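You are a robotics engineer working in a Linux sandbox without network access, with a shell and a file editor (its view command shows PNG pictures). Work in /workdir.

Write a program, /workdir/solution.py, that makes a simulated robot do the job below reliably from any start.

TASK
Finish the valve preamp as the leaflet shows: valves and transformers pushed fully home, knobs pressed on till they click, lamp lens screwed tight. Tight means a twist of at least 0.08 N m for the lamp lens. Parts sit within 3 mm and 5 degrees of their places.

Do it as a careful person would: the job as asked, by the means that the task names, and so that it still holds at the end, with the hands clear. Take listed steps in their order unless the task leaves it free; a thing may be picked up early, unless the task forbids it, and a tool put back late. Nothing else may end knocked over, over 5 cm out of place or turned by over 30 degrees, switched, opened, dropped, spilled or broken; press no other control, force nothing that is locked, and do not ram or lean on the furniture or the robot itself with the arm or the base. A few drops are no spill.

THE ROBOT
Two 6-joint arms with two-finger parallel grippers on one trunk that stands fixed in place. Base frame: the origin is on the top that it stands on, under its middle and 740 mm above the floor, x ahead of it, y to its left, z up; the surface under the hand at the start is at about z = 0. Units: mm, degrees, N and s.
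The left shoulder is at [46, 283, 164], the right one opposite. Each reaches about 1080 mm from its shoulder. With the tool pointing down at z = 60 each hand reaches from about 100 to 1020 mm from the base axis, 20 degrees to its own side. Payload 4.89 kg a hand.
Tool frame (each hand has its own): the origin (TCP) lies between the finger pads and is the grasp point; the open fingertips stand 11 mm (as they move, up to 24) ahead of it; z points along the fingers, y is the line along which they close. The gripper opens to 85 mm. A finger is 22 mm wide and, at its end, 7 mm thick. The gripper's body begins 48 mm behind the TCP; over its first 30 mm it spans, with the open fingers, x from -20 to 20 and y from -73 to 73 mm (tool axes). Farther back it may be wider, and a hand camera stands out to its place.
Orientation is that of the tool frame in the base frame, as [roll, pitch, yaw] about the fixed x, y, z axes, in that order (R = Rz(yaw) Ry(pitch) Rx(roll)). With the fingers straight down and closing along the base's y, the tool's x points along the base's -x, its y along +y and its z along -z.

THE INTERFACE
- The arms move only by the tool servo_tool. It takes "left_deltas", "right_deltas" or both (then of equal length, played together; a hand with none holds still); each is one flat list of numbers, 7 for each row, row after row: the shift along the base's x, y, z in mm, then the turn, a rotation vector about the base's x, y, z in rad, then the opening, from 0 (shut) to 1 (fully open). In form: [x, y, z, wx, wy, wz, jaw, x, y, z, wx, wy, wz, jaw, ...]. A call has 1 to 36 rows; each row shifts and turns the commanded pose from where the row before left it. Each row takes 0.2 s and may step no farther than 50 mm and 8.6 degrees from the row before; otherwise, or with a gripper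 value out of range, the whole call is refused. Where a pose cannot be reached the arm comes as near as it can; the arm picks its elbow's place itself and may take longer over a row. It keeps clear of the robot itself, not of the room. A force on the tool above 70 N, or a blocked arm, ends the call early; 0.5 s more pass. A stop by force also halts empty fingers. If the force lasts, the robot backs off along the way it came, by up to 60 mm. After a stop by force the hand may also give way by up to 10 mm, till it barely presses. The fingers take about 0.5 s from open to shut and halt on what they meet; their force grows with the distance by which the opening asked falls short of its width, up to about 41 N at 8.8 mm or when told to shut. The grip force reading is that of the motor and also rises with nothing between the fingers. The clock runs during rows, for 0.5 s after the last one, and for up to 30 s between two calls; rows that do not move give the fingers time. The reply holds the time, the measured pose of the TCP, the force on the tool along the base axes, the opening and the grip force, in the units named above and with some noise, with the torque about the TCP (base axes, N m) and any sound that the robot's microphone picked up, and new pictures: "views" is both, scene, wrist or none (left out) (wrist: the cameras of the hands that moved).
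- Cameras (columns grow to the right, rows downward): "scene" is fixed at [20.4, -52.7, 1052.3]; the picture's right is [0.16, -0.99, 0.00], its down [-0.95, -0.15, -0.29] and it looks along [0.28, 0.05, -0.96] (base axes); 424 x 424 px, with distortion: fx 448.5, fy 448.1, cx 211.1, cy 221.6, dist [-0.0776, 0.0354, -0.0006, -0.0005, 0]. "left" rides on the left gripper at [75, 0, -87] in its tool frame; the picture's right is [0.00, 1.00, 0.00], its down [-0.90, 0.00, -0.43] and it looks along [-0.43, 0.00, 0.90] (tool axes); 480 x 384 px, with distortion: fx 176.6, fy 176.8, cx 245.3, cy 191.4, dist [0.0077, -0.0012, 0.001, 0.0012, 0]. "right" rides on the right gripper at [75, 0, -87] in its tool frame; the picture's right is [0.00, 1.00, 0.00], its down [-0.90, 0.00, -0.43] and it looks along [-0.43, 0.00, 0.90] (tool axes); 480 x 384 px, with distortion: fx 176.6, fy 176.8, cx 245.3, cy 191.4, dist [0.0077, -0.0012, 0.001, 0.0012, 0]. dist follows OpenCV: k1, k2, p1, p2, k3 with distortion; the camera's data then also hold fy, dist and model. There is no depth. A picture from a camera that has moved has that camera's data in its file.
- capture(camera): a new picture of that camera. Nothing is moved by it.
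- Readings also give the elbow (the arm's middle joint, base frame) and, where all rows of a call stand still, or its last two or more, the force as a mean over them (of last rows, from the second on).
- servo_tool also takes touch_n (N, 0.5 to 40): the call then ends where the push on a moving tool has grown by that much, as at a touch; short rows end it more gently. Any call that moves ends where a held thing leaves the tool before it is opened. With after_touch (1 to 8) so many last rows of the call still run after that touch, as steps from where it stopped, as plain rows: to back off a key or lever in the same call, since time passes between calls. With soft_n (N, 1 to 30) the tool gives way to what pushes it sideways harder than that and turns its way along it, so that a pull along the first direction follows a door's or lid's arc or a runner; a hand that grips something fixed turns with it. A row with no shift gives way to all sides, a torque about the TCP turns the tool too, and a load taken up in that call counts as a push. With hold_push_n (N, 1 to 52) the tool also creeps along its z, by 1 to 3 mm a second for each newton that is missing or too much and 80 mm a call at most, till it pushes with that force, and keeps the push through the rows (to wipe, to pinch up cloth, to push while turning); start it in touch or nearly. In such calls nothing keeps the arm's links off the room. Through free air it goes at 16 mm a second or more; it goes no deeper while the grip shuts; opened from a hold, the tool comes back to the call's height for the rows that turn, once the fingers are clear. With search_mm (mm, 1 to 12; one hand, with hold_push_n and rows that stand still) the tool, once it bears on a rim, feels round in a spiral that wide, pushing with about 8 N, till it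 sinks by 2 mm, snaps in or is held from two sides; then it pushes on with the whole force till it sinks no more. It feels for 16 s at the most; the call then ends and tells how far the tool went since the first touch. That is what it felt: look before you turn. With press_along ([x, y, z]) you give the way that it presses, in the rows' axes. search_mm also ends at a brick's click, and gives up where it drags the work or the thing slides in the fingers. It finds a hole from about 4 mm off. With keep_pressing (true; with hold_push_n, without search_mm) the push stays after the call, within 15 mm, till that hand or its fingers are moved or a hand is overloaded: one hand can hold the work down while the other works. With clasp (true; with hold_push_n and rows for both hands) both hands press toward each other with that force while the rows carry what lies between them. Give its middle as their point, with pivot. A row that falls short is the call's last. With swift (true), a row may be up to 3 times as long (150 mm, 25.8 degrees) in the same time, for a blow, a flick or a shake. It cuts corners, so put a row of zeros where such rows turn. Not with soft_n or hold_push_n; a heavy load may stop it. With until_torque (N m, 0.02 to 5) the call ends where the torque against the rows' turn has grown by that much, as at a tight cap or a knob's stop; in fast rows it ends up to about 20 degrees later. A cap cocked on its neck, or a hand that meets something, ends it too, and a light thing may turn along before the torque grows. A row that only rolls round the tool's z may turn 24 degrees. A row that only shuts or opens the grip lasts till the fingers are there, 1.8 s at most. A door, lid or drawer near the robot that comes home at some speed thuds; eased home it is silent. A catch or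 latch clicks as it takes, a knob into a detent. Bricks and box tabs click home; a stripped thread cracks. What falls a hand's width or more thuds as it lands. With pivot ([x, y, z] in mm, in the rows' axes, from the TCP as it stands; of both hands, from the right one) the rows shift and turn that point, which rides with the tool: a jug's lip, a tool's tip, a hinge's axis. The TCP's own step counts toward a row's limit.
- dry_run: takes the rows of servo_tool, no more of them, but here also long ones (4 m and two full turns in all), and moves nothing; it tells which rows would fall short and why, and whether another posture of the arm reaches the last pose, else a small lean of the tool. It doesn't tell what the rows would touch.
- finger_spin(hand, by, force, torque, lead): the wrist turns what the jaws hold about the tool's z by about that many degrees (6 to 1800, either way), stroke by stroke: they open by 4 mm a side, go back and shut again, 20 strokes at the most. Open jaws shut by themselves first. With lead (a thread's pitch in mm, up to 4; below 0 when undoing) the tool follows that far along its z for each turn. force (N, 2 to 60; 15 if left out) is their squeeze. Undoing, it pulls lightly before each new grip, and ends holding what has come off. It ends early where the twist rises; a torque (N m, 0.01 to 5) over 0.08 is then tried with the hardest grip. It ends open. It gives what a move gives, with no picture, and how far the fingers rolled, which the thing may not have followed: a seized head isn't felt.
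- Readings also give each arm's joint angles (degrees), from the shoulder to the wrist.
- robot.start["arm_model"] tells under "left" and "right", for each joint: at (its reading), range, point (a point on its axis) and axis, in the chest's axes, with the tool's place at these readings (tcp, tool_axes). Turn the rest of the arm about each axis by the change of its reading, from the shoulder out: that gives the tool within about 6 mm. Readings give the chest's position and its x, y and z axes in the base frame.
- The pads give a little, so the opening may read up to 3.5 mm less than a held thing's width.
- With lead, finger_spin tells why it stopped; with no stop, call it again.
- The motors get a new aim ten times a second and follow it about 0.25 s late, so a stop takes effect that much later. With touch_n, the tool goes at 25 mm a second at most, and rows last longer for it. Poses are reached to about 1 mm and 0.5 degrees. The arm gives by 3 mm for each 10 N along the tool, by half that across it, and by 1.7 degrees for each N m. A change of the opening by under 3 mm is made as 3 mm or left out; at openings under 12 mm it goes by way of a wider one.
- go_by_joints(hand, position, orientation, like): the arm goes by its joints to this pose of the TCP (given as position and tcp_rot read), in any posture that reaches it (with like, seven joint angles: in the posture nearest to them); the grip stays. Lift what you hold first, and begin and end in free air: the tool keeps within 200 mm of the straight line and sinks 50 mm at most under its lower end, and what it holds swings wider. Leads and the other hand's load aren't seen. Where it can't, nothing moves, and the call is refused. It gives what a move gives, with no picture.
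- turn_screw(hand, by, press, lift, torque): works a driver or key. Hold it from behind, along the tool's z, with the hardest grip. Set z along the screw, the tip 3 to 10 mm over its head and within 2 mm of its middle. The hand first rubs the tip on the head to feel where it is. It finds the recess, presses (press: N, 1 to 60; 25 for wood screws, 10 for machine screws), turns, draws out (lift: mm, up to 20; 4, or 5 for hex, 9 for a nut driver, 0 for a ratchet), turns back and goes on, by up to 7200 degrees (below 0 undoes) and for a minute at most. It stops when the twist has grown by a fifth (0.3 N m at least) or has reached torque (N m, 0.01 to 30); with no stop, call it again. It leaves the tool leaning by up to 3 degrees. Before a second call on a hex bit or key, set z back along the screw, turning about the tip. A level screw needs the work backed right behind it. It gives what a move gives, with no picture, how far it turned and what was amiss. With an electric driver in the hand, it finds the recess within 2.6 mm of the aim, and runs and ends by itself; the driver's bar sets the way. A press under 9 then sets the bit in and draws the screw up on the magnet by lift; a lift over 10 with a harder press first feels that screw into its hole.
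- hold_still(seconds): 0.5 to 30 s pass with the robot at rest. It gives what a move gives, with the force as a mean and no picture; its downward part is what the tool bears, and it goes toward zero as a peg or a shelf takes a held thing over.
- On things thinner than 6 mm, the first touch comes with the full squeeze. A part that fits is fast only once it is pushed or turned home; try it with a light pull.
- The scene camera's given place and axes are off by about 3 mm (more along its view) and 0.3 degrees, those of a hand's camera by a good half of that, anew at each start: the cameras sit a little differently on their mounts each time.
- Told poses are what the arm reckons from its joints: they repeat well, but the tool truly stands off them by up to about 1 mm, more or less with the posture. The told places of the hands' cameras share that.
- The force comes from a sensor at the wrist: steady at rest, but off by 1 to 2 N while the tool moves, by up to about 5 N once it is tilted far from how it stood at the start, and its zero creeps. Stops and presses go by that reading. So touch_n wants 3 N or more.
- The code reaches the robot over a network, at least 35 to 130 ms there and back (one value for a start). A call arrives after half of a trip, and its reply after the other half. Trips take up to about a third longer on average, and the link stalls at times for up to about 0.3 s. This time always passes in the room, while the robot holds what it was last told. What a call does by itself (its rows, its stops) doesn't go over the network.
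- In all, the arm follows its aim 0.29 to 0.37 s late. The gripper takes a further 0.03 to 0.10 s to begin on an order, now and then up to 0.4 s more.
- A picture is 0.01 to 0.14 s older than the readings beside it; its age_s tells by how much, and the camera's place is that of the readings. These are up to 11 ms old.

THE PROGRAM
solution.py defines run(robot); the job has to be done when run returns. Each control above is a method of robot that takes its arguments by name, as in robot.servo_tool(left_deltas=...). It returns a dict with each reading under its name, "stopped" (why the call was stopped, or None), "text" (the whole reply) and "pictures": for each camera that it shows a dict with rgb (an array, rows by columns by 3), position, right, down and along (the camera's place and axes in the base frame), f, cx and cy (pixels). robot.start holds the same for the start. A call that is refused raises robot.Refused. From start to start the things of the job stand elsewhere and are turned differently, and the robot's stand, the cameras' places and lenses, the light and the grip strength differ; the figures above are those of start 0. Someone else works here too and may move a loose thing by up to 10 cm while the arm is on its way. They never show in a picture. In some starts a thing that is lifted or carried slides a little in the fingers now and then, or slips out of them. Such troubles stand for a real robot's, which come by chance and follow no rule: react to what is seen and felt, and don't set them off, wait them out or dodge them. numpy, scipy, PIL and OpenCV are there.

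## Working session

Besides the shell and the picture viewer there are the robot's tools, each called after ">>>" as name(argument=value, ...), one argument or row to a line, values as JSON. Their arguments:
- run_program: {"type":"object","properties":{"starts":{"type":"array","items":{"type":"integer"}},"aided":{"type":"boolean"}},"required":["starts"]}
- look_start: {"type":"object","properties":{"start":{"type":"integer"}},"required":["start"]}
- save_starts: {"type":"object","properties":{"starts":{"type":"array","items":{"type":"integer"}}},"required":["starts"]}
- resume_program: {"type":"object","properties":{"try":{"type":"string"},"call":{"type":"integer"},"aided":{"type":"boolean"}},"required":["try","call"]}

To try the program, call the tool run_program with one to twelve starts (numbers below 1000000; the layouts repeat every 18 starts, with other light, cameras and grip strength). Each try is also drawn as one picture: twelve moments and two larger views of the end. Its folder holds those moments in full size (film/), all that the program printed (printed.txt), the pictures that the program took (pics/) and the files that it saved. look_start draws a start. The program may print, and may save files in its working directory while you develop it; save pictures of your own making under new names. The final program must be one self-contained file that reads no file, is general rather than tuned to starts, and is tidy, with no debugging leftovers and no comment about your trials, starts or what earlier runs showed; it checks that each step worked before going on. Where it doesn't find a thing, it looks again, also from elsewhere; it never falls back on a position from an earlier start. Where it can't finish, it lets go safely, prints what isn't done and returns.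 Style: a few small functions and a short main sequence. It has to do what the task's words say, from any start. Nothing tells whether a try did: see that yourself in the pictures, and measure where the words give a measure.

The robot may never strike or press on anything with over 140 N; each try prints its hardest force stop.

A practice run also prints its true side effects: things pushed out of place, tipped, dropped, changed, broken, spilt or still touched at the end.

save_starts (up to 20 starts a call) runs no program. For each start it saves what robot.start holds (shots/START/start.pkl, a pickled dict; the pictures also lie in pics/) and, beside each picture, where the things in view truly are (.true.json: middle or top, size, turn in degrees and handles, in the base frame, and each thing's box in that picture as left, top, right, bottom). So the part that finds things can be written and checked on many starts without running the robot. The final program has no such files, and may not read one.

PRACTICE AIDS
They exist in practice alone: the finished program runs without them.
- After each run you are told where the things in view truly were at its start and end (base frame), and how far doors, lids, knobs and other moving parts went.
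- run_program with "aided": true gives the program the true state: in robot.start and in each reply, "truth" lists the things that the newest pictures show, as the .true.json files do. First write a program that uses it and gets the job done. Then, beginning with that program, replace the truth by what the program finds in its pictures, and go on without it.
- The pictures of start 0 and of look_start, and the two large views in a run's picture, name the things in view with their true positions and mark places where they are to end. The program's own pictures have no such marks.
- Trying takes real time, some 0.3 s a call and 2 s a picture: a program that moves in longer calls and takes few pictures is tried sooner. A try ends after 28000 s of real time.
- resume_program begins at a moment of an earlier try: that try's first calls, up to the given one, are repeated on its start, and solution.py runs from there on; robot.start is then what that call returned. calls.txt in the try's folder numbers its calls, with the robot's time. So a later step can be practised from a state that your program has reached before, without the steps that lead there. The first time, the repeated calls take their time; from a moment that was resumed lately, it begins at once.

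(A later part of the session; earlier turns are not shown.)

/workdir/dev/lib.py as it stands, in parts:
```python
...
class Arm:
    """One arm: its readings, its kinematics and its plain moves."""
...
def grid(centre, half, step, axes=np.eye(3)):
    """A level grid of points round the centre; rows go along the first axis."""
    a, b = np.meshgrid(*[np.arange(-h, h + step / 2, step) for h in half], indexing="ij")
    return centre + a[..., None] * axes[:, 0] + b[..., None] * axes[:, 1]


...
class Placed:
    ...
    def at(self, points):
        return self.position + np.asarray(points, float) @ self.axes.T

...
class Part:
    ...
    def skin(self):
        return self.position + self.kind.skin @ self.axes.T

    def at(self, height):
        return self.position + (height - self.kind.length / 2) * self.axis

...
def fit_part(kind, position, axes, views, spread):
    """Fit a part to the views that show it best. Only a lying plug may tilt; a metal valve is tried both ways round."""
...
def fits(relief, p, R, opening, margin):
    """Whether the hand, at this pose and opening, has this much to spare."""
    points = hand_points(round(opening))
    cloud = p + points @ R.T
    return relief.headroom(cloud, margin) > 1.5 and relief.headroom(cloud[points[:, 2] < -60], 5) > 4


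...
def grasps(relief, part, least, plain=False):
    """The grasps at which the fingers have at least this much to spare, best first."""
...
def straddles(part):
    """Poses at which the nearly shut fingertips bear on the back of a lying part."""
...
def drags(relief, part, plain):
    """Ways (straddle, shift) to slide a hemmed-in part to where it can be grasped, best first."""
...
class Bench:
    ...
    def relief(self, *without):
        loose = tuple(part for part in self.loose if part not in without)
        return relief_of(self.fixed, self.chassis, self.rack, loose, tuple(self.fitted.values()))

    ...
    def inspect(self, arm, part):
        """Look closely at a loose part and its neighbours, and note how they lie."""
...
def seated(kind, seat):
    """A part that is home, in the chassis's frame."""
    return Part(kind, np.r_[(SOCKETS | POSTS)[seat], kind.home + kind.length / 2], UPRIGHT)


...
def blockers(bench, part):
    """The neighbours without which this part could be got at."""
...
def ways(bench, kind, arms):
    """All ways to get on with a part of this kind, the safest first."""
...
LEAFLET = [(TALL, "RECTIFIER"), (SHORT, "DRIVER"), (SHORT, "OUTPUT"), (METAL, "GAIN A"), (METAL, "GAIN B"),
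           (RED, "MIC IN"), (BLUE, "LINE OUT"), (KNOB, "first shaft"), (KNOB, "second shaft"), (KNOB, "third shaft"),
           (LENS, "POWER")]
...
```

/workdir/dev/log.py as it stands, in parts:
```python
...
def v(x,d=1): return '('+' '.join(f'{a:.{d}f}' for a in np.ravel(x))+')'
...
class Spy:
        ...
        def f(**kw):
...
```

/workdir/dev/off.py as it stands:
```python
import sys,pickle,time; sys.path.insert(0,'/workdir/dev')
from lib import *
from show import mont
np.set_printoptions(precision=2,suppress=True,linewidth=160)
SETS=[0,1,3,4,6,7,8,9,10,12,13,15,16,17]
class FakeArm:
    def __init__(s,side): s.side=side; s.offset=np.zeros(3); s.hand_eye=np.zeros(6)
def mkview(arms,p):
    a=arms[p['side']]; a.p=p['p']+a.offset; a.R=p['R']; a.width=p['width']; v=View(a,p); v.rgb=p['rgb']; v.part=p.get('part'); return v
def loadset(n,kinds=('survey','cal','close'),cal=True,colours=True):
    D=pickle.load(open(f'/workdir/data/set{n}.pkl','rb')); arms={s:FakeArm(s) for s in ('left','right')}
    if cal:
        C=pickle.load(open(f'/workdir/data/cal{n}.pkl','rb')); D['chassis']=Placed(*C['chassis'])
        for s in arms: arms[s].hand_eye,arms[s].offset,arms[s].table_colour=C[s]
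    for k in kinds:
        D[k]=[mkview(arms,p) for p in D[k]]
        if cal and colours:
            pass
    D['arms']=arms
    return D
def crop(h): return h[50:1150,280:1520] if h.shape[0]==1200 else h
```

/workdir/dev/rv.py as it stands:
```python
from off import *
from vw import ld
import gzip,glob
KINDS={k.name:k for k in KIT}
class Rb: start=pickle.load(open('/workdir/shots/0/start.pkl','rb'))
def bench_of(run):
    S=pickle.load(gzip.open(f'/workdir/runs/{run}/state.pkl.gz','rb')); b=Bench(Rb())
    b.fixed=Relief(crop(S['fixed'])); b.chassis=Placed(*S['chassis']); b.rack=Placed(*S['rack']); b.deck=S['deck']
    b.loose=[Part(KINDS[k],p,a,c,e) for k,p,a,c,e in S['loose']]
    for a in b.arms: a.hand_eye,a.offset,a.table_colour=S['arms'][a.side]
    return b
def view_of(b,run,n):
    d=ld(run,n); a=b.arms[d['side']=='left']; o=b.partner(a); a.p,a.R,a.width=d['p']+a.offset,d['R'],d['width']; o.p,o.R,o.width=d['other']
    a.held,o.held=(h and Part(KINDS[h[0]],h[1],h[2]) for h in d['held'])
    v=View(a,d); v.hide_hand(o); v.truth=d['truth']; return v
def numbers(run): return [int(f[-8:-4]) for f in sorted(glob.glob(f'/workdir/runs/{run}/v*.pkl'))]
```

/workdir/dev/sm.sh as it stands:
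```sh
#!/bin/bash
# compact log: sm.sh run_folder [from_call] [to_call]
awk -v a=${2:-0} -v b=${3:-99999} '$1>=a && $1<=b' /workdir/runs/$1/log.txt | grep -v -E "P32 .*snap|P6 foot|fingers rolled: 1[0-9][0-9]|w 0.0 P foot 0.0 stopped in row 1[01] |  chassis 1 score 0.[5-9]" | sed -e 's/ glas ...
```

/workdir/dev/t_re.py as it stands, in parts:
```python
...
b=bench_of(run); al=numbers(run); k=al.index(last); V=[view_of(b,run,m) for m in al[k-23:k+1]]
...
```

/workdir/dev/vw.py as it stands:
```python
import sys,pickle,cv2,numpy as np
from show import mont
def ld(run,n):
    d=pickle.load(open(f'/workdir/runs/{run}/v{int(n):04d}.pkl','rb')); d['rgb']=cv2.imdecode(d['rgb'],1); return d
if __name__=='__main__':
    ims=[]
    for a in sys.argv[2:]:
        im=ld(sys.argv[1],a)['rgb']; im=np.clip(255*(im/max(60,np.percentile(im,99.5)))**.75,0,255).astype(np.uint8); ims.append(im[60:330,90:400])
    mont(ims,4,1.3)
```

>>> run_program(
  starts=[38,41,42,53,43,44,45,47],
  aided=true,
)

```text
start 38: the program ran to its end; ended at 745 s after 287 calls; force stops 0; side effects: none; picture: runs/036_start38/film.png
truly, at the start (base frame, mm): tall glass valve middle [415.0, -45.0, 62.0], turned -90.0 degrees; short glass valve middle [110.0, -191.0, 16.0], turned 76.0 degrees; short glass valve middle [308.0, 76.0, 16.0], turned 72.0 degrees; transformer module middle [217.0, 76.0, 17.0], turned 112.0 degrees; metal valve middle [535.0, -162.0, 16.0], turned 14.0 degrees; metal valve middle [166.0, -192.0, 16.0], turned 41.0 degrees; transformer module middle [327.0, -165.0, 17.0], turned -98.0 degrees; control knob middle [430.0, 143.0, 10.0], turned -112.0 degrees; control knob middle [60.0, 71.0, 10.0], turned -22.0 degrees; control knob middle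 [434.0, 65.0, 10.0], turned 132.0 degrees; lamp lens middle [217.0, 0.0, 14.0], turned -167.0 degrees; leaflet middle [570.0, 170.0, 133.0], turned -90.0 degrees; preamp chassis middle [300.0, 255.0, 52.0], turned -90.0 degrees; tweeter middle [420.0, -225.0, 12.0], turned -90.0 degrees; leaflet middle [584.0, -450.0, 133.0], turned -90.0 degrees; felt block middle [420.0, -315.0, 13.0], turned -90.0 degrees
truly, at the end (base frame, mm): tall glass valve middle [355.0, 285.0, 94.0], turned 90.0 degrees; short glass valve middle [355.0, 218.0, 80.0], turned -135.0 degrees; short glass valve middle [308.0, 76.0, 16.0], turned 72.0 degrees; transformer module middle [217.0, 76.0, 17.0], turned 112.0 degrees; metal valve middle [535.0, -162.0, 16.0], turned 14.0 degrees; metal valve middle [166.0, -192.0, 16.0], turned 41.0 degrees; transformer module middle [327.0, -165.0, 17.0], turned -98.0 degrees; control knob middle [430.0, 143.0, 10.0], turned -112.0 degrees; control knob middle [60.0, 71.0, 10.0], turned -22.0 degrees; control knob middle [434.0, 65.0, 10.0], turned 132.0 degrees; lamp lens middle [217.0, 0.0, 14.0], turned -167.0 degrees; leaflet middle [584.0, -450.0, 133.0], turned -90.0 degrees; speaker cabinet middle [291.0, -450.0, 50.0], turned -90.0 degrees; baffle board middle [340.0, -620.0, 27.0], turned -90.0 degrees; felt block middle [420.0, -315.0, 13.0], turned -90.0 degrees; baffle rest middle [319.0, -620.0, 11.0], turned -90.0 degrees
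Setback: there is no way to get at a short glass valve
Setback: there is no way to get at a short glass valve
Setback: there is no way to get at a short glass valve
Setback: there is no way to get at a short glass valve
Setback: there is no way to get at a short glass valve
Setback: there is no way to get at a short glass valve
Setback: there is no way to get at a short glass valve
Setback: there is no way to get at a short glass valve
Setback: there is no way to get at a short glass valve
Setback: there is no way to get at a short glass valve
Not done: short glass valve (OUTPUT), metal valve (GAIN A), metal valve (GAIN B), red transformer (MIC IN), blue transformer (LINE OUT), knob (first shaft), knob (second shaft), knob (third shaft), lamp lens (POWER)

start 41: the program ran to its end; ended at 1915 s after 968 calls; force stops 0; side effects: none; picture: runs/036_start41/film.png
truly, at the start (base frame, mm): tall glass valve middle [415.0, -45.0, 62.0], turned -90.0 degrees; short glass valve middle [215.0, -176.0, 16.0], turned -44.0 degrees; short glass valve middle [73.0, -78.0, 16.0], turned 164.0 degrees; transformer module middle [80.0, 90.0, 17.0], turned -153.0 degrees; metal valve middle [311.0, -169.0, 16.0], turned -84.0 degrees; metal valve middle [125.0, -179.0, 16.0], turned 55.0 degrees; transformer module middle [382.0, -166.0, 17.0], turned -174.0 degrees; control knob middle [64.0, 168.0, 10.0], turned -75.0 degrees; control knob middle [495.0, -127.0, 10.0], turned -120.0 degrees; control knob middle [225.0, 15.0, 14.0], turned -173.0 degrees; lamp lens middle [114.0, -2.0, 10.0], turned 39.0 degrees; leaflet middle [584.0, -450.0, 133.0], turned -90.0 degrees; leaflet middle [583.0, 140.0, 133.0], turned -90.0 degrees; felt block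 middle [420.0, -315.0, 13.0], turned -90.0 degrees; preamp chassis middle [300.0, 255.0, 52.0], turned -90.0 degrees; tweeter middle [420.0, -225.0, 12.0], turned -90.0 degrees
truly, at the end (base frame, mm): tall glass valve middle [355.0, 285.0, 94.0], turned 90.0 degrees; short glass valve middle [355.0, 151.0, 80.0], turned -89.0 degrees; short glass valve middle [355.0, 218.0, 80.0], turned 180.0 degrees; transformer module middle [292.0, 359.0, 67.0], turned -90.0 degrees; metal valve middle [292.0, 220.0, 71.0], turned -44.0 degrees; metal valve middle [292.0, 290.0, 71.0], turned -90.0 degrees; transformer module middle [292.0, 151.0, 72.0], turned -180.0 degrees; control knob middle [240.0, 290.0, 65.0], turned 76.0 degrees; control knob middle [240.0, 220.0, 65.0], turned -15.0 degrees; control knob middle [240.0, 359.0, 65.0], turned 22.0 degrees; lamp lens middle [240.0, 151.0, 65.0], turned -96.0 degrees; leaflet middle [584.0, -450.0, 133.0], turned -90.0 degrees; speaker cabinet middle [291.0, -450.0, 50.0], turned -90.0 degrees; baffle board middle [340.0, -620.0, 27.0], turned -90.0 degrees; felt block middle [420.0, -315.0, 13.0], turned -90.0 degrees; baffle rest middle [319.0, -620.0, 11.0], turned -90.0 degrees

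start 42: the program ran to its end; ended at 1058 s after 459 calls; force stops 0; side effects: none; picture: runs/036_start42/film.png
truly, at the start (base frame, mm): tall glass valve middle [415.0, -145.0, 62.0], turned -90.0 degrees; short glass valve middle [343.0, -26.0, 16.0], turned 83.0 degrees; short glass valve middle [353.0, -85.0, 48.0], turned -90.0 degrees; transformer module middle [70.0, -104.0, 17.0], turned 134.0 degrees; metal valve middle [86.0, -199.0, 16.0], turned -54.0 degrees; transformer module middle [519.0, -228.0, 17.0], turned -96.0 degrees; control knob middle [202.0, -235.0, 14.0], turned 34.0 degrees; control knob middle [426.0, 33.0, 10.0], turned 158.0 degrees; control knob middle [105.0, -6.0, 10.0], turned 39.0 degrees; lamp lens middle [268.0, -274.0, 10.0], turned 4.0 degrees; leaflet middle [581.0, 39.0, 133.0], turned -89.0 degrees; leaflet middle [584.0, -550.0, 133.0], turned -90.0 degrees; felt block middle [420.0, -415.0, 13.0], turned -90.0 degrees; tweeter middle [420.0, -325.0, 12.0], turned -90.0 degrees; crossover board middle [330.0, -415.0, 14.0], turned -90.0 degrees; woofer middle [330.0, -325.0, 19.0], turned -90.0 degrees
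truly, at the end (base frame, mm): tall glass valve middle [355.0, 185.0, 94.0], turned 90.0 degrees; short glass valve middle [343.0, -26.0, 16.0], turned 83.0 degrees; short glass valve middle [353.0, -90.0, 48.0], turned -93.0 degrees; transformer module middle [70.0, -104.0, 17.0], turned 134.0 degrees; metal valve middle [126.0, -298.0, 16.0], turned -131.0 degrees; metal valve middle [86.0, -199.0, 16.0], turned -54.0 degrees; transformer module middle [519.0, -228.0, 17.0], turned -96.0 degrees; control knob middle [201.0, -238.0, 14.0], turned 34.0 degrees; control knob middle [426.0, 33.0, 10.0], turned 158.0 degrees; control knob middle [105.0, -6.0, 10.0], turned 39.0 degrees; lamp lens middle [268.0, -274.0, 10.0], turned 4.0 degrees; leaflet middle [584.0, -550.0, 133.0], turned -90.0 degrees; felt block middle [420.0, -415.0, 13.0], turned -90.0 degrees; crossover board middle [330.0, -415.0, 14.0], turned -90.0 degrees; tweeter middle [420.0, -325.0, 12.0], turned -90.0 degrees; speaker cabinet middle [291.0, -550.0, 50.0], turned -90.0 degrees
Setback: the short glass valve did not come into the left hand
Setback: the short glass valve seems to have moved
Setback: the short glass valve did not come into the left hand
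Setback: the short glass valve did not come into the left hand
Setback: the short glass valve seems to have moved
Setback: the short glass valve did not come into the left hand
Setback: the short glass valve was not under the fingertips
Setback: there is no way to get at a short glass valve
Setback: there is no way to get at a short glass valve
Setback: there is no way to get at a short glass valve
Not done: short glass valve (DRIVER), short glass valve (OUTPUT), metal valve (GAIN A), metal valve (GAIN B), red transformer (MIC IN), blue transformer (LINE OUT), knob (first shaft), knob (second shaft), knob (third shaft), lamp lens (POWER)

start 53: the program ran to its end; ended at 2102 s after 1083 calls; force stops 0; side effects: none; picture: runs/036_start53/film.png
truly, at the start (base frame, mm): tall glass valve middle [465.0, 5.0, 62.0], turned -90.0 degrees; short glass valve middle [94.0, 121.0, 15.0], turned 84.0 degrees; short glass valve middle [388.0, 124.0, 16.0], turned 93.0 degrees; transformer module middle [123.0, -86.0, 17.0], turned 40.0 degrees; metal valve middle [608.0, -62.0, 16.0], turned 29.0 degrees; metal valve middle [109.0, 55.0, 16.0], turned -173.0 degrees; transformer module middle [262.0, 40.0, 22.0], turned 174.0 degrees; control knob middle [527.0, -90.0, 10.0], turned 152.0 degrees; control knob middle [208.0, 14.0, 10.0], turned 164.0 degrees; control knob middle [485.0, 118.0, 10.0], turned 90.0 degrees; lamp lens middle [194.0, 170.0, 10.0], turned -173.0 degrees; preamp chassis middle [350.0, 305.0, 52.0], turned -90.0 degrees; leaflet middle [623.0, 204.0, 133.0], turned -90.0 degrees; tweeter middle [470.0, -175.0, 12.0], turned -90.0 degrees; woofer middle [380.0, -175.0, 19.0], turned -90.0 degrees; valve rack middle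 [370.0, 5.0, 10.0], turned -90.0 degrees
truly, at the end (base frame, mm): tall glass valve middle [405.0, 335.0, 94.0], turned 91.0 degrees; short glass valve middle [405.0, 268.0, 80.0], turned -179.0 degrees; short glass valve middle [405.0, 201.0, 80.0], turned 135.0 degrees; transformer module middle [123.0, -86.0, 17.0], turned 40.0 degrees; metal valve middle [342.0, 340.0, 71.0], turned 135.0 degrees; transformer module middle [262.0, 40.0, 22.0], turned 174.0 degrees; control knob middle [527.0, -90.0, 10.0], turned 152.0 degrees; control knob middle [208.0, 14.0, 10.0], turned 164.0 degrees; control knob middle [485.0, 118.0, 10.0], turned 90.0 degrees; lamp lens middle [194.0, 170.0, 10.0], turned -173.0 degrees; leaflet middle [634.0, -400.0, 133.0], turned -90.0 degrees; baffle board middle [390.0, -570.0, 27.0], turned -90.0 degrees; speaker cabinet middle [341.0, -400.0, 50.0], turned -90.0 degrees; baffle rest middle [369.0, -570.0, 11.0], turned -90.0 degrees; felt block middle [470.0, -265.0, 13.0], turned -90.0 degrees; crossover board middle [380.0, -265.0, 14.0], turned -90.0 degrees
Setback: the metal valve slipped out of the right hand
Setback: there is no way to get at a metal valve
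Setback: there is no way to get at a metal valve
Setback: there is no way to get at a metal valve
Setback: there is no way to get at a metal valve
Setback: there is no way to get at a metal valve
Setback: there is no way to get at a metal valve
Setback: there is no way to get at a metal valve
Setback: there is no way to get at a metal valve
Setback: there is no way to get at a metal valve
Not done: metal valve (GAIN B), red transformer (MIC IN), blue transformer (LINE OUT), knob (first shaft), knob (second shaft), knob (third shaft), lamp lens (POWER)

start 43: the program ran to its end; ended at 2371 s after 1113 calls; force stops 0; side effects: none; picture: runs/036_start43/film.png
truly, at the start (base frame, mm): tall glass valve middle [465.0, -95.0, 62.0], turned -90.0 degrees; short glass valve middle [461.0, 53.0, 15.0], turned -22.0 degrees; short glass valve middle [520.0, 27.0, 15.0], turned 8.0 degrees; transformer module middle [327.0, 24.0, 17.0], turned -1.0 degrees; metal valve middle [465.0, -35.0, 39.0], turned -90.0 degrees; metal valve middle [403.0, -155.0, 39.0], turned -90.0 degrees; transformer module middle [162.0, -100.0, 17.0], turned 57.0 degrees; control knob middle [269.0, -69.0, 14.0], turned -170.0 degrees; control knob middle [204.0, -186.0, 10.0], turned 64.0 degrees; control knob middle [541.0, -166.0, 10.0], turned 95.0 degrees; lamp lens middle [483.0, 130.0, 10.0], turned 3.0 degrees; leaflet middle [634.0, 90.0, 133.0], turned -90.0 degrees; leaflet middle [634.0, -500.0, 133.0], turned -90.0 degrees; felt block middle [470.0, -365.0, 13.0], turned -90.0 degrees; tweeter middle [470.0, -275.0, 12.0], turned -90.0 degrees; preamp chassis middle [350.0, 205.0, 52.0], turned -90.0 degrees
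truly, at the end (base frame, mm): tall glass valve middle [405.0, 235.0, 94.0], turned 91.0 degrees; short glass valve middle [405.0, 101.0, 80.0], turned 45.0 degrees; short glass valve middle [405.0, 168.0, 80.0], turned 46.0 degrees; transformer module middle [342.0, 309.0, 67.0], turned 90.0 degrees; metal valve middle [342.0, 170.0, 71.0], turned 46.0 degrees; metal valve middle [342.0, 240.0, 71.0], turned 0.0 degrees; transformer module middle [342.0, 101.0, 72.0], turned 135.0 degrees; control knob middle [290.0, 309.0, 65.0], turned -55.0 degrees; control knob middle [290.0, 170.0, 65.0], turned 170.0 degrees; control knob middle [290.0, 240.0, 65.0], turned -146.0 degrees; lamp lens middle [290.0, 101.0, 65.0], turned 159.0 degrees; leaflet middle [634.0, -500.0, 133.0], turned -90.0 degrees; speaker cabinet middle [341.0, -500.0, 50.0], turned -90.0 degrees; felt block middle [470.0, -365.0, 13.0], turned -90.0 degrees; crossover board middle [380.0, -365.0, 14.0], turned -90.0 degrees; baffle board middle [390.0, -670.0, 27.0], turned -90.0 degrees
Setback: the lamp lens did not come into the right hand
Setback: the lamp lens slipped out of the right hand

start 44: the program ran to its end; ended at 2326 s after 1080 calls; force stops 0; side effects: none; picture: runs/036_start44/film.png
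truly, at the start (base frame, mm): tall glass valve middle [630.0, -187.0, 20.0], turned 176.0 degrees; short glass valve middle [464.0, 24.0, 15.0], turned 179.0 degrees; short glass valve middle [128.0, -201.0, 16.0], turned -107.0 degrees; transformer module middle [358.0, 27.0, 17.0], turned 66.0 degrees; metal valve middle [285.0, -223.0, 15.0], turned 14.0 degrees; transformer module middle [257.0, -67.0, 21.0], turned 89.0 degrees; control knob middle [269.0, -174.0, 14.0], turned -105.0 degrees; lamp lens middle [522.0, -215.0, 10.0], turned -92.0 degrees; leaflet middle [631.0, 111.0, 133.0], turned -90.0 degrees; leaflet middle [634.0, -500.0, 133.0], turned -90.0 degrees; felt block middle [470.0, -365.0, 13.0], turned -90.0 degrees; tweeter middle [470.0, -275.0, 12.0], turned -90.0 degrees; woofer middle [380.0, -275.0, 19.0], turned -90.0 degrees; crossover board middle [380.0, -365.0, 14.0], turned -90.0 degrees; speaker cabinet middle [341.0, -500.0, 50.0], turned -90.0 degrees; preamp chassis middle [350.0, 205.0, 52.0], turned -90.0 degrees
truly, at the end (base frame, mm): short glass valve middle [405.0, 168.0, 80.0], turned 135.0 degrees; short glass valve middle [405.0, 101.0, 80.0], turned 0.0 degrees; transformer module middle [342.0, 101.0, 72.0], turned 136.0 degrees; control knob middle [290.0, 170.0, 65.0], turned 49.0 degrees; control knob middle [290.0, 240.0, 65.0], turned -55.0 degrees; control knob middle [290.0, 309.0, 65.0], turned -2.0 degrees; lamp lens middle [290.0, 101.0, 65.0], turned 45.0 degrees; leaflet middle [634.0, -500.0, 133.0], turned -90.0 degrees; speaker cabinet middle [341.0, -500.0, 50.0], turned -90.0 degrees; felt block middle [470.0, -365.0, 13.0], turned -90.0 degrees; crossover board middle [380.0, -365.0,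 14.0], turned -90.0 degrees; baffle board middle [390.0, -670.0, 27.0], turned -90.0 degrees; thumb nut middle [285.0, -390.0, 7.0], turned 90.0 degrees; tweeter middle [470.0, -275.0, 12.0], turned -90.0 degrees; woofer middle [380.0, -275.0, 19.0], turned -90.0 degrees; baffle rest middle [369.0, -670.0, 11.0], turned -90.0 degrees
Setback: the short glass valve slipped out of the right hand

start 45: the program ran to its end; ended at 2065 s after 964 calls; force stops 0; side effects: none; picture: runs/036_start45/film.png
truly, at the start (base frame, mm): tall glass valve middle [465.0, 5.0, 62.0], turned -90.0 degrees; short glass valve middle [343.0, -124.0, 15.0], turned -111.0 degrees; short glass valve middle [141.0, -42.0, 15.0], turned -176.0 degrees; transformer module middle [96.0, 72.0, 17.0], turned -175.0 degrees; metal valve middle [497.0, 141.0, 16.0], turned 20.0 degrees; metal valve middle [534.0, -65.0, 15.0], turned -106.0 degrees; transformer module middle [524.0, -115.0, 17.0], turned 178.0 degrees; control knob middle [270.0, -19.0, 14.0], turned 122.0 degrees; control knob middle [210.0, -59.0, 10.0], turned 162.0 degrees; control knob middle [232.0, -168.0, 10.0], turned 153.0 degrees; lamp lens middle [439.0, -113.0, 10.0], turned -21.0 degrees; leaflet middle [634.0, 190.0, 133.0], turned -90.0 degrees; tweeter middle [470.0, -175.0, 12.0], turned -90.0 degrees; felt block middle [470.0, -265.0, 13.0], turned -90.0 degrees; leaflet middle [634.0, -400.0, 133.0], turned -90.0 degrees; preamp chassis middle [350.0, 305.0, 52.0], turned -90.0 degrees
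truly, at the end (base frame, mm): tall glass valve middle [405.0, 335.0, 94.0], turned 90.0 degrees; short glass valve middle [405.0, 268.0, 80.0], turned 180.0 degrees; short glass valve middle [405.0, 201.0, 80.0], turned 134.0 degrees; transformer module middle [342.0, 409.0, 67.0], turned -90.0 degrees; metal valve middle [342.0, 340.0, 71.0], turned 135.0 degrees; metal valve middle [342.0, 270.0, 71.0], turned 135.0 degrees; transformer module middle [342.0, 201.0, 72.0], turned 135.0 degrees; control knob middle [290.0, 409.0, 65.0], turned -149.0 degrees; control knob middle [290.0, 340.0, 65.0], turned -93.0 degrees; control knob middle [290.0, 270.0, 65.0], turned -134.0 degrees; lamp lens middle [290.0, 201.0, 65.0], turned 116.0 degrees; leaflet middle [634.0, -400.0, 133.0], turned -90.0 degrees; baffle board middle [390.0, -570.0, 27.0], turned -90.0 degrees; speaker cabinet middle [341.0, -400.0, 50.0], turned -90.0 degrees; baffle rest middle [369.0, -570.0, 11.0], turned -90.0 degrees; felt block middle [470.0, -265.0, 13.0], turned -90.0 degrees
Setback: the red transformer seems to have moved

start 47: the program ran to its end; ended at 2319 s after 1122 calls; force stops 0; side effects: none; picture: runs/036_start47/film.png
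truly, at the start (base frame, mm): tall glass valve middle [71.0, -140.0, 20.0], turned 151.0 degrees; short glass valve middle [281.0, -31.0, 19.0], turned -107.0 degrees; short glass valve middle [352.0, 25.0, 15.0], turned 70.0 degrees; transformer module middle [403.0, -95.0, 35.0], turned -90.0 degrees; metal valve middle [219.0, -224.0, 16.0], turned -35.0 degrees; metal valve middle [559.0, -150.0, 16.0], turned -152.0 degrees; transformer module middle [407.0, -211.0, 17.0], turned 5.0 degrees; control knob middle [164.0, -128.0, 10.0], turned -165.0 degrees; control knob middle [124.0, -25.0, 10.0], turned -121.0 degrees; control knob middle [263.0, -97.0, 14.0], turned -147.0 degrees; lamp lens middle [481.0, 29.0, 10.0], turned -155.0 degrees; leaflet middle [619.0, 77.0, 133.0], turned -92.0 degrees; leaflet middle [634.0, -500.0, 133.0], turned -90.0 degrees; tweeter middle [470.0, -275.0, 12.0], turned -90.0 degrees; felt block middle [470.0, -365.0, 13.0], turned -90.0 degrees; woofer middle [380.0, -275.0, 19.0], turned -90.0 degrees
truly, at the end (base frame, mm): tall glass valve middle [405.0, 235.0, 94.0], turned 180.0 degrees; short glass valve middle [405.0, 168.0, 80.0], turned 179.0 degrees; short glass valve middle [405.0, 101.0, 80.0], turned 135.0 degrees; transformer module middle [342.0, 309.0, 67.0], turned 0.0 degrees; metal valve middle [342.0, 240.0, 71.0], turned -90.0 degrees; metal valve middle [342.0, 170.0, 71.0], turned -45.0 degrees; transformer module middle [342.0, 101.0, 72.0], turned -135.0 degrees; control knob middle [290.0, 240.0, 65.0], turned -59.0 degrees; control knob middle [290.0, 170.0, 65.0], turned 104.0 degrees; control knob middle [290.0, 309.0, 65.0], turned -44.0 degrees; lamp lens middle [290.0, 101.0, 65.0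], turned -27.0 degrees; leaflet middle [634.0, -500.0, 133.0], turned -90.0 degrees; speaker cabinet middle [341.0, -500.0, 50.0], turned -90.0 degrees; felt block middle [470.0, -365.0, 13.0], turned -90.0 degrees; crossover board middle [380.0, -365.0, 14.0], turned -90.0 degrees; baffle board middle [390.0, -670.0, 27.0], turned -90.0 degrees
Setback: the blue transformer slipped out of the left hand
```

```bash
cd /workdir; pkill -f "while true; do date" ; awk '/^Mem/{print $3}' /tmp/mem.txt | sort -n | tail -1; sed -n 31,36p /tmp/mem.txt; grep "=====" runs/036_start47/log.txt | sed -n '1p;5p;$p'; dev/sm.sh 036_start38 | grep -v -E "RECOVER" | head -40 | cut -c1-200; grep -c . runs/036_start38/dry.txt; tail -20 runs/036_start38/dry.txt | cut -c1-150
```

```text
2841
00:26:53
Mem:            3984        2841         980          13         396        1143
  RSS %CPU COMMAND
 118  197 ===== tall glass valve RECTIFIER real 264 dry 0 MB 358 cpu 45
 458  936 ===== metal valve GAIN B real 799 dry 7 MB 358 cpu 67
1050 2084 ===== lamp lens POWER real 1684 dry 17 MB 358 cpu 121
 118  196 stock chassis (299.9 255.6 0.6) 0.16 rack (319.7 -44.2 0.0) off (-0.8 0.4 -0.3) 11 tal(415 -44 62); blu(326 -164 18); red(216 76 18); sho(111 -191 12); sho(309 
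 118  196 ===== tall RECTIFIER real 265 dry 0 MB 358 cpu 45
 132  251 inspect r tall (415 -44 62)  c0.25 e0.39 moved (0.2 -0.7 0.0) err(-0.0 0.5 0.0) tilt0
 136  262 WAY r tall (415 -44 62)  c0.25 e0.39 room8 lean0 at78 open56 fin r
 144  275  last look (-0.9 1.4 0.0) c0.25 e0.38 err(-0.0 0.5 0.0) tilt0
 147  283  take r w 42.9 of 42.4 miss (-0.5 0.2 0.9) F (0.1 0.7 4.0) held (-0.3 0.0 23.3) (0.00 -0.00 -1.00)
 154  296  seat r roll -17 w 42.9 err(0.1 -0.3 -0.3) tilt0
 158  306  hole at (0.3 -0.3 10.6) tool (0.3 -0.4 -10.6) dips 2 (13.4 10.6)
 160  310    r (355.4 285.2 121.5) F (0.2 -1.2 5.3) w 42.9 P8 foot 41.6 
 171  328  HOME 
 171  328 ===== short DRIVER real 360 dry 0 MB 358 cpu 51
 188  357 inspect r short(110 -190 16) ax(-0.74 0.67 -0.03) c0.64 e0.43 moved (-1.2 1.1 3.8) err(-0.0 0.7 -0.0) tilt92
 192  369 WAY r short(110 -190 16) ax(-0.74 0.67 -0.03) c0.64 e0.43 room8 lean2 at58 open43 fin l
 201  384  last look (-0.4 0.0 -0.0) c0.62 e0.40 err(-0.0 0.7 -0.0) tilt92
 204  391  take r w 28.7 of 28.8 miss (1.2 -0.0 -0.4) F (0.2 0.7 0.2) held (15.1 0.0 15.5) (-1.00 0.00 -0.00)
 216  423  take l w 28.4 of 28.8 miss (-0.2 0.5 0.6) F (-1.8 -0.3 1.5) held (-0.1 0.0 26.6) (-0.00 -0.00 -1.00)
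 227  443  seat l roll 62 w 28.4 err(-0.6 -1.1 1.1) tilt0
 236  467  hole at (-0.2 -1.2 11.8) tool (-1.2 -0.5 -11.8) dips 6 (14.2 12.8 14.4 12.6 12.3 12.0)
 238  472    l (356.0 217.1 108.9) F (-2.3 0.5 10.8) w 28.4 P8 foot 39.5 
 249  490  HOME 
 249  490 ===== short OUTPUT real 480 dry 0 MB 358 cpu 54
 267  526 inspect r red t(217 77 18) ax(-0.92 -0.38 -0.04) c0.48 e0.57 moved (0.5 1.2 -0.1) err(-0.5 1.2 1.2) tilt90
 269  535 !!! SETBACK there is no way to get at a short 
 269  535 ===== short OUTPUT real 539 dry 0 MB 358 cpu 84
 271  535 !!! SETBACK there is no way to get at a short 
 271  535 ===== short OUTPUT real 576 dry 0 MB 358 cpu 108
 273  535 !!! SETBACK there is no way to get at a short 
 273  535 ===== short OUTPUT real 615 dry 0 MB 358 cpu 133
 275  535 !!! SETBACK there is no way to get at a short 
 275  535 ===== short OUTPUT real 659 dry 0 MB 358 cpu 158
 277  535 !!! SETBACK there is no way to get at a short 
 277  535 ===== short OUTPUT real 702 dry 0 MB 358 cpu 184
 279  535 !!! SETBACK there is no way to get at a short 
 279  535 ===== short OUTPUT real 744 dry 0 MB 358 cpu 207
 281  535 !!! SETBACK there is no way to get at a short 
 281  535 ===== short OUTPUT real 778 dry 0 MB 358 cpu 228
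 283  535 !!! SETBACK there is no way to get at a short 
 283  535 ===== short OUTPUT real 809 dry 0 MB 358 cpu 248
 285  535 !!! SETBACK there is no way to get at a short 
 285  535 ===== short OUTPUT real 842 dry 0 MB 358 cpu 269
0
```

```bash
cd /workdir; dev/sm.sh 036_start42 | grep -v -E "RECOVER" | head -70 | cut -c1-200; cut -c1-150 runs/036_start42/dry.txt | head -30
```

```text
 119  199 stock chassis (300.7 155.1 0.4) 0.0 rack (320.5 -144.5 0.0) off (1.4 -0.2 -0.2) 11 sho(354 -85 48); tal(416 -145 62); blu(520 -229 18); red(71 -103 18); sho(343
 119  199 ===== tall RECTIFIER real 259 dry 0 MB 358 cpu 43
 133  249 inspect r tall (415 -145 62)  c0.26 e0.39 moved (-0.1 -0.6 0.0) err(0.5 -0.2 0.0) tilt0
 136  259 WAY r tall (415 -145 62)  c0.26 e0.39 room8 lean0 at78 open56 fin r
 144  272  last look (0.4 1.3 0.0) c0.27 e0.38 err(0.5 -0.2 0.0) tilt0
 147  280  take r w 42.7 of 42.4 miss (0.1 0.2 0.9) F (-1.2 -0.2 2.8) held (-0.1 -0.0 23.3) (-0.01 0.00 -1.00)
 154  292  seat r roll -22 w 42.5 err(-0.9 0.1 -0.7) tilt4
 160  306  hole at (-4.6 1.4 10.4) tool (-0.2 4.8 -10.4) dips 3 (10.4 12.7 10.4)
 162  311    r (350.9 184.6 121.6) F (-1.4 -0.6 6.5) w 42.5 P8 foot 41.9 
 171  326  HOME 
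 171  326 ===== short DRIVER real 358 dry 0 MB 358 cpu 49
 188  350 inspect r short(351 -59 34) ax(0.00 -1.00 0.09) c0.33 e0.34 moved (-2.9 23.7 -13.6) err(-1.8 26.1 -13.6) tilt0
 192  361 WAY l short(351 -59 34) ax(0.00 -1.00 0.09) c0.33 e0.34 room8 lean5 at46 open43 fin r
 200  381  last look (1.4 -0.8 0.1) c0.31 e0.25 err(-1.8 26.1 -13.6) tilt0
 202  386    l (350.2 -60.5 50.3) F (-0.3 -0.3 0.1) w 0.0 P foot 0.0 stopped in row 1 (left hand): the held thing left the tool
 206  391 !!! SETBACK the short did not come into the left hand 
 206  391 ===== short DRIVER real 401 dry 0 MB 358 cpu 53
 226  438 inspect l short(355 -53 39) ax(0.02 -0.98 0.18) c0.34 e0.31 moved (3.5 5.4 4.2) err(11.6 -27.5 22.6) tilt92
 231  458 WAY l short(355 -53 39) ax(0.02 -0.98 0.18) c0.34 e0.31 room8 lean10 at46 open43 fin r
 237  477 !!! SETBACK the short seems to have moved 
 237  477 ===== short DRIVER real 450 dry 0 MB 358 cpu 57
 257  524 inspect l short(355 -52 43) ax(0.01 -0.96 0.28) c0.35 e0.30 moved (0.2 1.0 4.1) err(3.8 37.5 -5.2) tilt0
 262  544 WAY l short(355 -52 43) ax(0.01 -0.96 0.28) c0.35 e0.30 room8 lean16 at46 open43 fin r
 271  566  last look (-3.2 1.2 -0.4) c0.41 e0.26 err(3.8 37.5 -5.2) tilt0
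 277  576 !!! SETBACK the short did not come into the left hand 
 277  576 ===== short DRIVER real 507 dry 0 MB 358 cpu 61
 296  618 inspect l short(354 -50 39) ax(0.06 -0.94 0.33) c0.36 e0.31 moved (-1.3 2.7 -4.2) err(10.6 -23.7 22.6) tilt92
 301  639 WAY l short(354 -50 39) ax(0.06 -0.94 0.33) c0.36 e0.31 room8 lean23 at46 open43 fin r
 310  660  last look (-1.6 3.5 -1.2) c0.18 e0.28 err(10.6 -23.7 22.6) tilt92
 316  670 !!! SETBACK the short did not come into the left hand 
 316  670 ===== short DRIVER real 561 dry 0 MB 358 cpu 65
 335  713 inspect l short(354 -49 39) ax(0.06 -0.93 0.35) c0.35 e0.31 moved (0.3 0.8 0.4) err(10.8 -22.9 23.0) tilt92
 340  733 WAY l short(354 -49 39) ax(0.06 -0.93 0.35) c0.35 e0.31 room8 lean21 at46 open43 fin r
 349  755 !!! SETBACK the short seems to have moved 
 349  755 ===== short DRIVER real 612 dry 0 MB 358 cpu 69
 368  798 inspect l short(353 -48 41) ax(0.03 -0.90 0.43) c0.35 e0.30 moved (-0.7 0.5 1.8) err(10.2 -22.4 24.8) tilt92
 373  819 WAY l short(353 -48 41) ax(0.03 -0.90 0.43) c0.35 e0.30 room8 lean35 at58 open36 fin r
 382  841  last look (-4.0 4.5 -2.2) c0.22 e0.26 err(10.2 -22.4 24.8) tilt92
 388  851 !!! SETBACK the short did not come into the left hand 
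 388  851 ===== short DRIVER real 675 dry 0 MB 358 cpu 74
 407  894 inspect l short(332 -56 15) ax(-0.12 -0.97 0.21) c0.34 e0.30 moved (-21.5 -7.2 -26.1) err(-11.3 -29.6 -1.3) tilt92
 412  914 WAY r short(332 -56 15) ax(-0.12 -0.97 0.21) c0.34 e0.30 room8 lean12 at52 open17 slide(110 0 0)
 420  930  last look (-3.6 2.5 -0.4) c0.26 e0.34 err(-11.3 -29.6 -1.3) tilt92
 422  934 !!! SETBACK the short was not under the fingertips 
 422  934 ===== short DRIVER real 729 dry 0 MB 358 cpu 80
 439  961 inspect r short(308 -15 17) ax(-0.75 0.65 0.06) c0.39 e0.33 moved (-23.7 40.6 2.8) err(-35.0 11.0 1.5) tilt92
 452  991 inspect r short(343 -25 17) ax(0.99 0.11 -0.04) c0.62 e0.45 moved (-0.2 0.4 0.7) err(0.4 0.9 0.5) tilt92
 455 1003 !!! SETBACK there is no way to get at a short 
 455 1003 ===== short DRIVER real 812 dry 0 MB 358 cpu 117
 457 1003 !!! SETBACK there is no way to get at a short 
 457 1003 ===== short DRIVER real 853 dry 0 MB 358 cpu 144
 459 1003 !!! SETBACK there is no way to get at a short 
 459 1003 !!! SETBACK too many setbacks 
 459 1003 end real 897
```

```bash
cd /workdir/dev; cat t_re.py; cat > t_why.py <<'E'
from rv import *
import lib
Arm.can_follow=lambda s,poses,then: True
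def show_relief(b,c,half=200,name='/workdir/pics/v.png',marks=()):
    g=grid(np.r_[c[:2],0],(half,half),1); h=b.relief().at(g).astype(np.float32)[::-1,::-1]
    im=cv2.applyColorMap(np.uint8(np.clip(h*2,0,255)),cv2.COLORMAP_TURBO); im[h==0]=0
    cv2.imwrite(name,cv2.resize(im,None,fx=2,fy=2,interpolation=cv2.INTER_NEAREST))
if __name__=='__main__':
    run=sys.argv[1]; b=bench_of(run); c=np.array([float(sys.argv[2]),float(sys.argv[3]),0]); nf=int(sys.argv[4])
    for kind,seat in LEAFLET[:nf]:
        b.fitted[seat]=seated(kind,seat); b.loose.remove(max((p for p in b.loose if p.kind is kind),key=lambda p:np.linalg.norm(p.position-c)))
    for a in b.arms: a.p,a.R=a.rest
    for p in b.loose: print(p.kind.name,p.position,p.axis,round(p.colour,2),round(p.edge,2))
    part=min(b.loose,key=lambda p:np.linalg.norm(p.position-c)); rel=b.relief(part)
    print('grasps',[len(grasps(rel,part,l)) for l in (3,2,1)],'holds',len([h for h in straddles(part) if fits(rel,h.p,h.R,h.opening,2)]),'drags',len(drags(rel,part,True)),len(drags(rel,part,False)))
    print('blockers',[o.kind.name for o in blockers(b,part)])
    w=next(ways(b,part.kind,b.arms),None); print(w and (w.arm.side,w.part.position,w.shift,w.finisher))
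    show_relief(b,c)
E
python t_why.py 036_start38 308 76 2
```

```text
from rv import *
import lib
# re-survey offline: run, last call of the sweep, number fitted
run,last,nf=sys.argv[1],int(sys.argv[2]),int(sys.argv[3])
b=bench_of(run); al=numbers(run); k=al.index(last); V=[view_of(b,run,m) for m in al[k-23:k+1]]
b.fitted={s:seated(kd,s) for kd,s in LEAFLET[:nf]}; b.astray={KNOB,LENS}
b.find_chassis(V); c=Bench.candidates
def cc(s,kind,*a):
    r=c(s,kind,*a); print(kind.name,[(p.position.round().tolist(),p.axis.round(1).tolist(),round(p.colour,2),round(p.edge,2),round(p.score,2)) for p in r]); return r
Bench.candidates=cc; t=time.time(); b.take_stock(V); print(time.time()-t,[(p.kind.name,p.position.round()) for p in b.loose])
blue transformer [ 325.6  -164.22   17.9 ] [-0.99  0.11  0.08] 0.68 0.66
red transformer [216.02  75.93  18.36] [-0.93 -0.36  0.07] 0.42 0.66
short glass valve [308.68  76.37  18.15] [ 0.98 -0.21 -0.05] 0.66 0.47
metal valve [ 165.94 -192.12   13.32] [ 0.65 -0.75 -0.08] 0.59 0.57
metal valve [ 535.77 -161.08   13.27] [ 0.54 -0.84 -0.03] 0.63 0.54
lamp lens [217.06   0.26  14.  ] [0. 0. 1.] 0.44 0.62
knob [433.69  65.93  10.  ] [0. 0. 1.] 0.68 0.48
knob [429.63 143.35  10.  ] [0. 0. 1.] 0.69 0.42
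knob [59.54 70.74 10.  ] [0. 0. 1.] 0.57 0.39
grasps [0, 0, 0] holds 54 drags 0 0
blockers ['red transformer']
('right', array([216.02,  75.93,  18.36]), None, None)
```

View /workdir/pics/v.png

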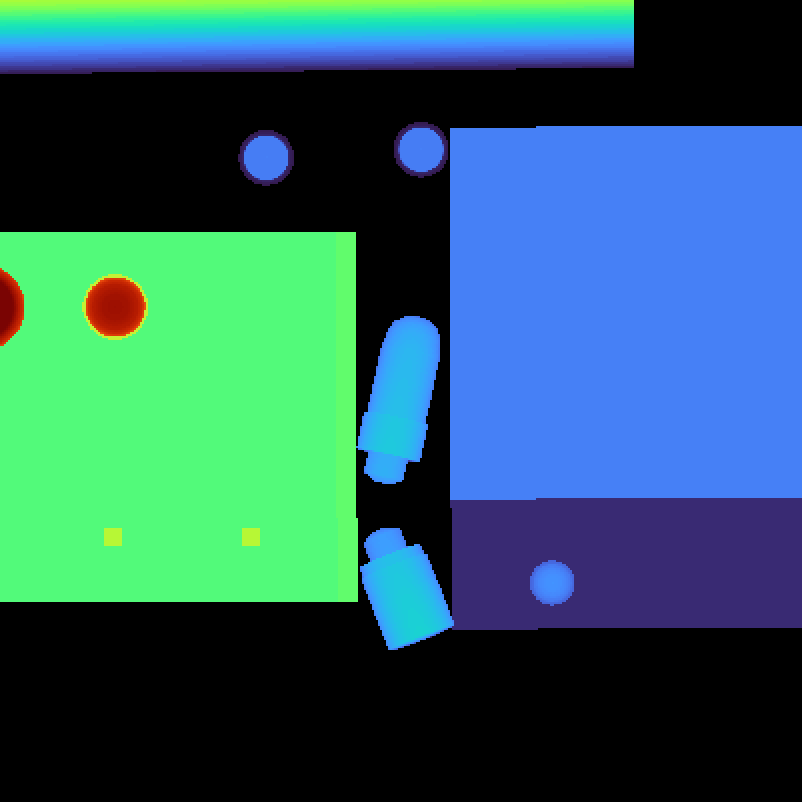

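```bash
cd /workdir/dev; cat > t_insp.py <<'E'
from t_why import *
def replay(b,run,n,c):
    al=numbers(run); k=al.index(n); V=[view_of(b,run,m) for m in al[k-2:k+1]]
    b.look=lambda *a,**k: V
    part=min(b.loose,key=lambda p:np.linalg.norm(p.position[:2]-c)); b.inspect(V[0].arm,part)
    for a in b.arms: a.p,a.R=a.rest; a.width=85
    return V
def why(b,c):
    part=min(b.loose,key=lambda p:np.linalg.norm(p.position[:2]-c)); rel=b.relief(part)
    print(part.kind.name,part.position,part.axis,'rack',b.rack.position,b.rack.yaw)
    print('grasps',[len(grasps(rel,part,l)) for l in (3,2,1)],'holds',len([h for h in straddles(part) if fits(rel,h.p,h.R,h.opening,2)]),'drags',len(drags(rel,part,True)),len(drags(rel,part,False)))
    print('blockers',[o.kind.name for o in blockers(b,part)]); return part,rel
def fit_first(b,nf,c):
    for kind,seat in LEAFLET[:nf]:
        b.fitted[seat]=seated(kind,seat); b.loose.remove(max((p for p in b.loose if p.kind is kind),key=lambda p:np.linalg.norm(p.position[:2]-c)))
E
python - <<'E'
from t_insp import *
b=bench_of('036_start38'); fit_first(b,2,(308,76)); replay(b,'036_start38',267,(216,76))
part,rel=why(b,(308,76)); red,_=why(b,(216,76))
rel=b.relief(part,red); skin=part.skin[::23]; skin[:,2]=np.maximum(skin[:,2],0)+1.5
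holds=[h for h in straddles(part) if fits(rel,h.p,h.R,h.opening,2)]
for d in range(0,200,8):
    s=-d*X; holds=[h for h in holds if fits(rel,h.p+s,h.R,h.opening,2)]; print(d,len(holds),(rel.at(skin+s)>skin[:,2]).sum(),end=' | ')
print()
b=bench_of('036_start42'); fit_first(b,1,(343,-25)); 
replay(b,'036_start42',188,(354,-85)); print(b.loose[-1].position,b.loose[-1].score)
b=bench_of('036_start42'); V=[view_of(b,'036_start42',m) for m in numbers('036_start42') if 171<m<=188]
p=b.loose[0]; print(p.position,p.colour,p.edge); f=fit_part(p.kind,p.position,p.axes,V,2.5); print(f.position,f.colour,f.edge,f.score)
why(b,(343,-25))
E
```

```text
short glass valve [308.53  76.6   16.45] [ 0.97 -0.23 -0.03] rack [320.31 -43.96   0.  ] 0.004262086946237274
grasps [0, 0, 0] holds 52 drags 0 0
blockers []
red transformer [216.55  77.16  18.24] [-0.92 -0.38 -0.04] rack [320.31 -43.96   0.  ] 0.004262086946237274
grasps [112, 123, 132] holds 102 drags 696 696
blockers ['short glass valve', 'lamp lens']
0 52 0 | 8 52 0 | 16 52 0 | 24 52 0 | 32 50 0 | 40 48 4 | 48 48 4 | 56 48 4 | 64 46 4 | 72 46 4 | 80 44 1 | 88 44 0 | 96 44 0 | 104 43 0 | 112 42 0 | 120 40 0 | 128 38 0 | 136 34 0 | 144 32 0 | 152 32 0 | 160 31 0 | 168 29 0 | 176 25 0 | 184 25 0 | 192 23 0 | 
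[353.89 -85.65  48.  ] 0.21338582701238437
[353.62 -84.56  48.  ] 0.24281748283764984 0.4261750075171791
[353.89 -85.65  48.  ] 0.21014944065980104 0.3982486158488677 0.21338582701238437
short glass valve [342.75 -24.99  18.03] [ 0.99  0.09 -0.14] rack [ 320.54 -144.52    0.  ] -0.07200004522557908
grasps [0, 0, 0] holds 10 drags 27 30
blockers ['short glass valve', 'knob']
```

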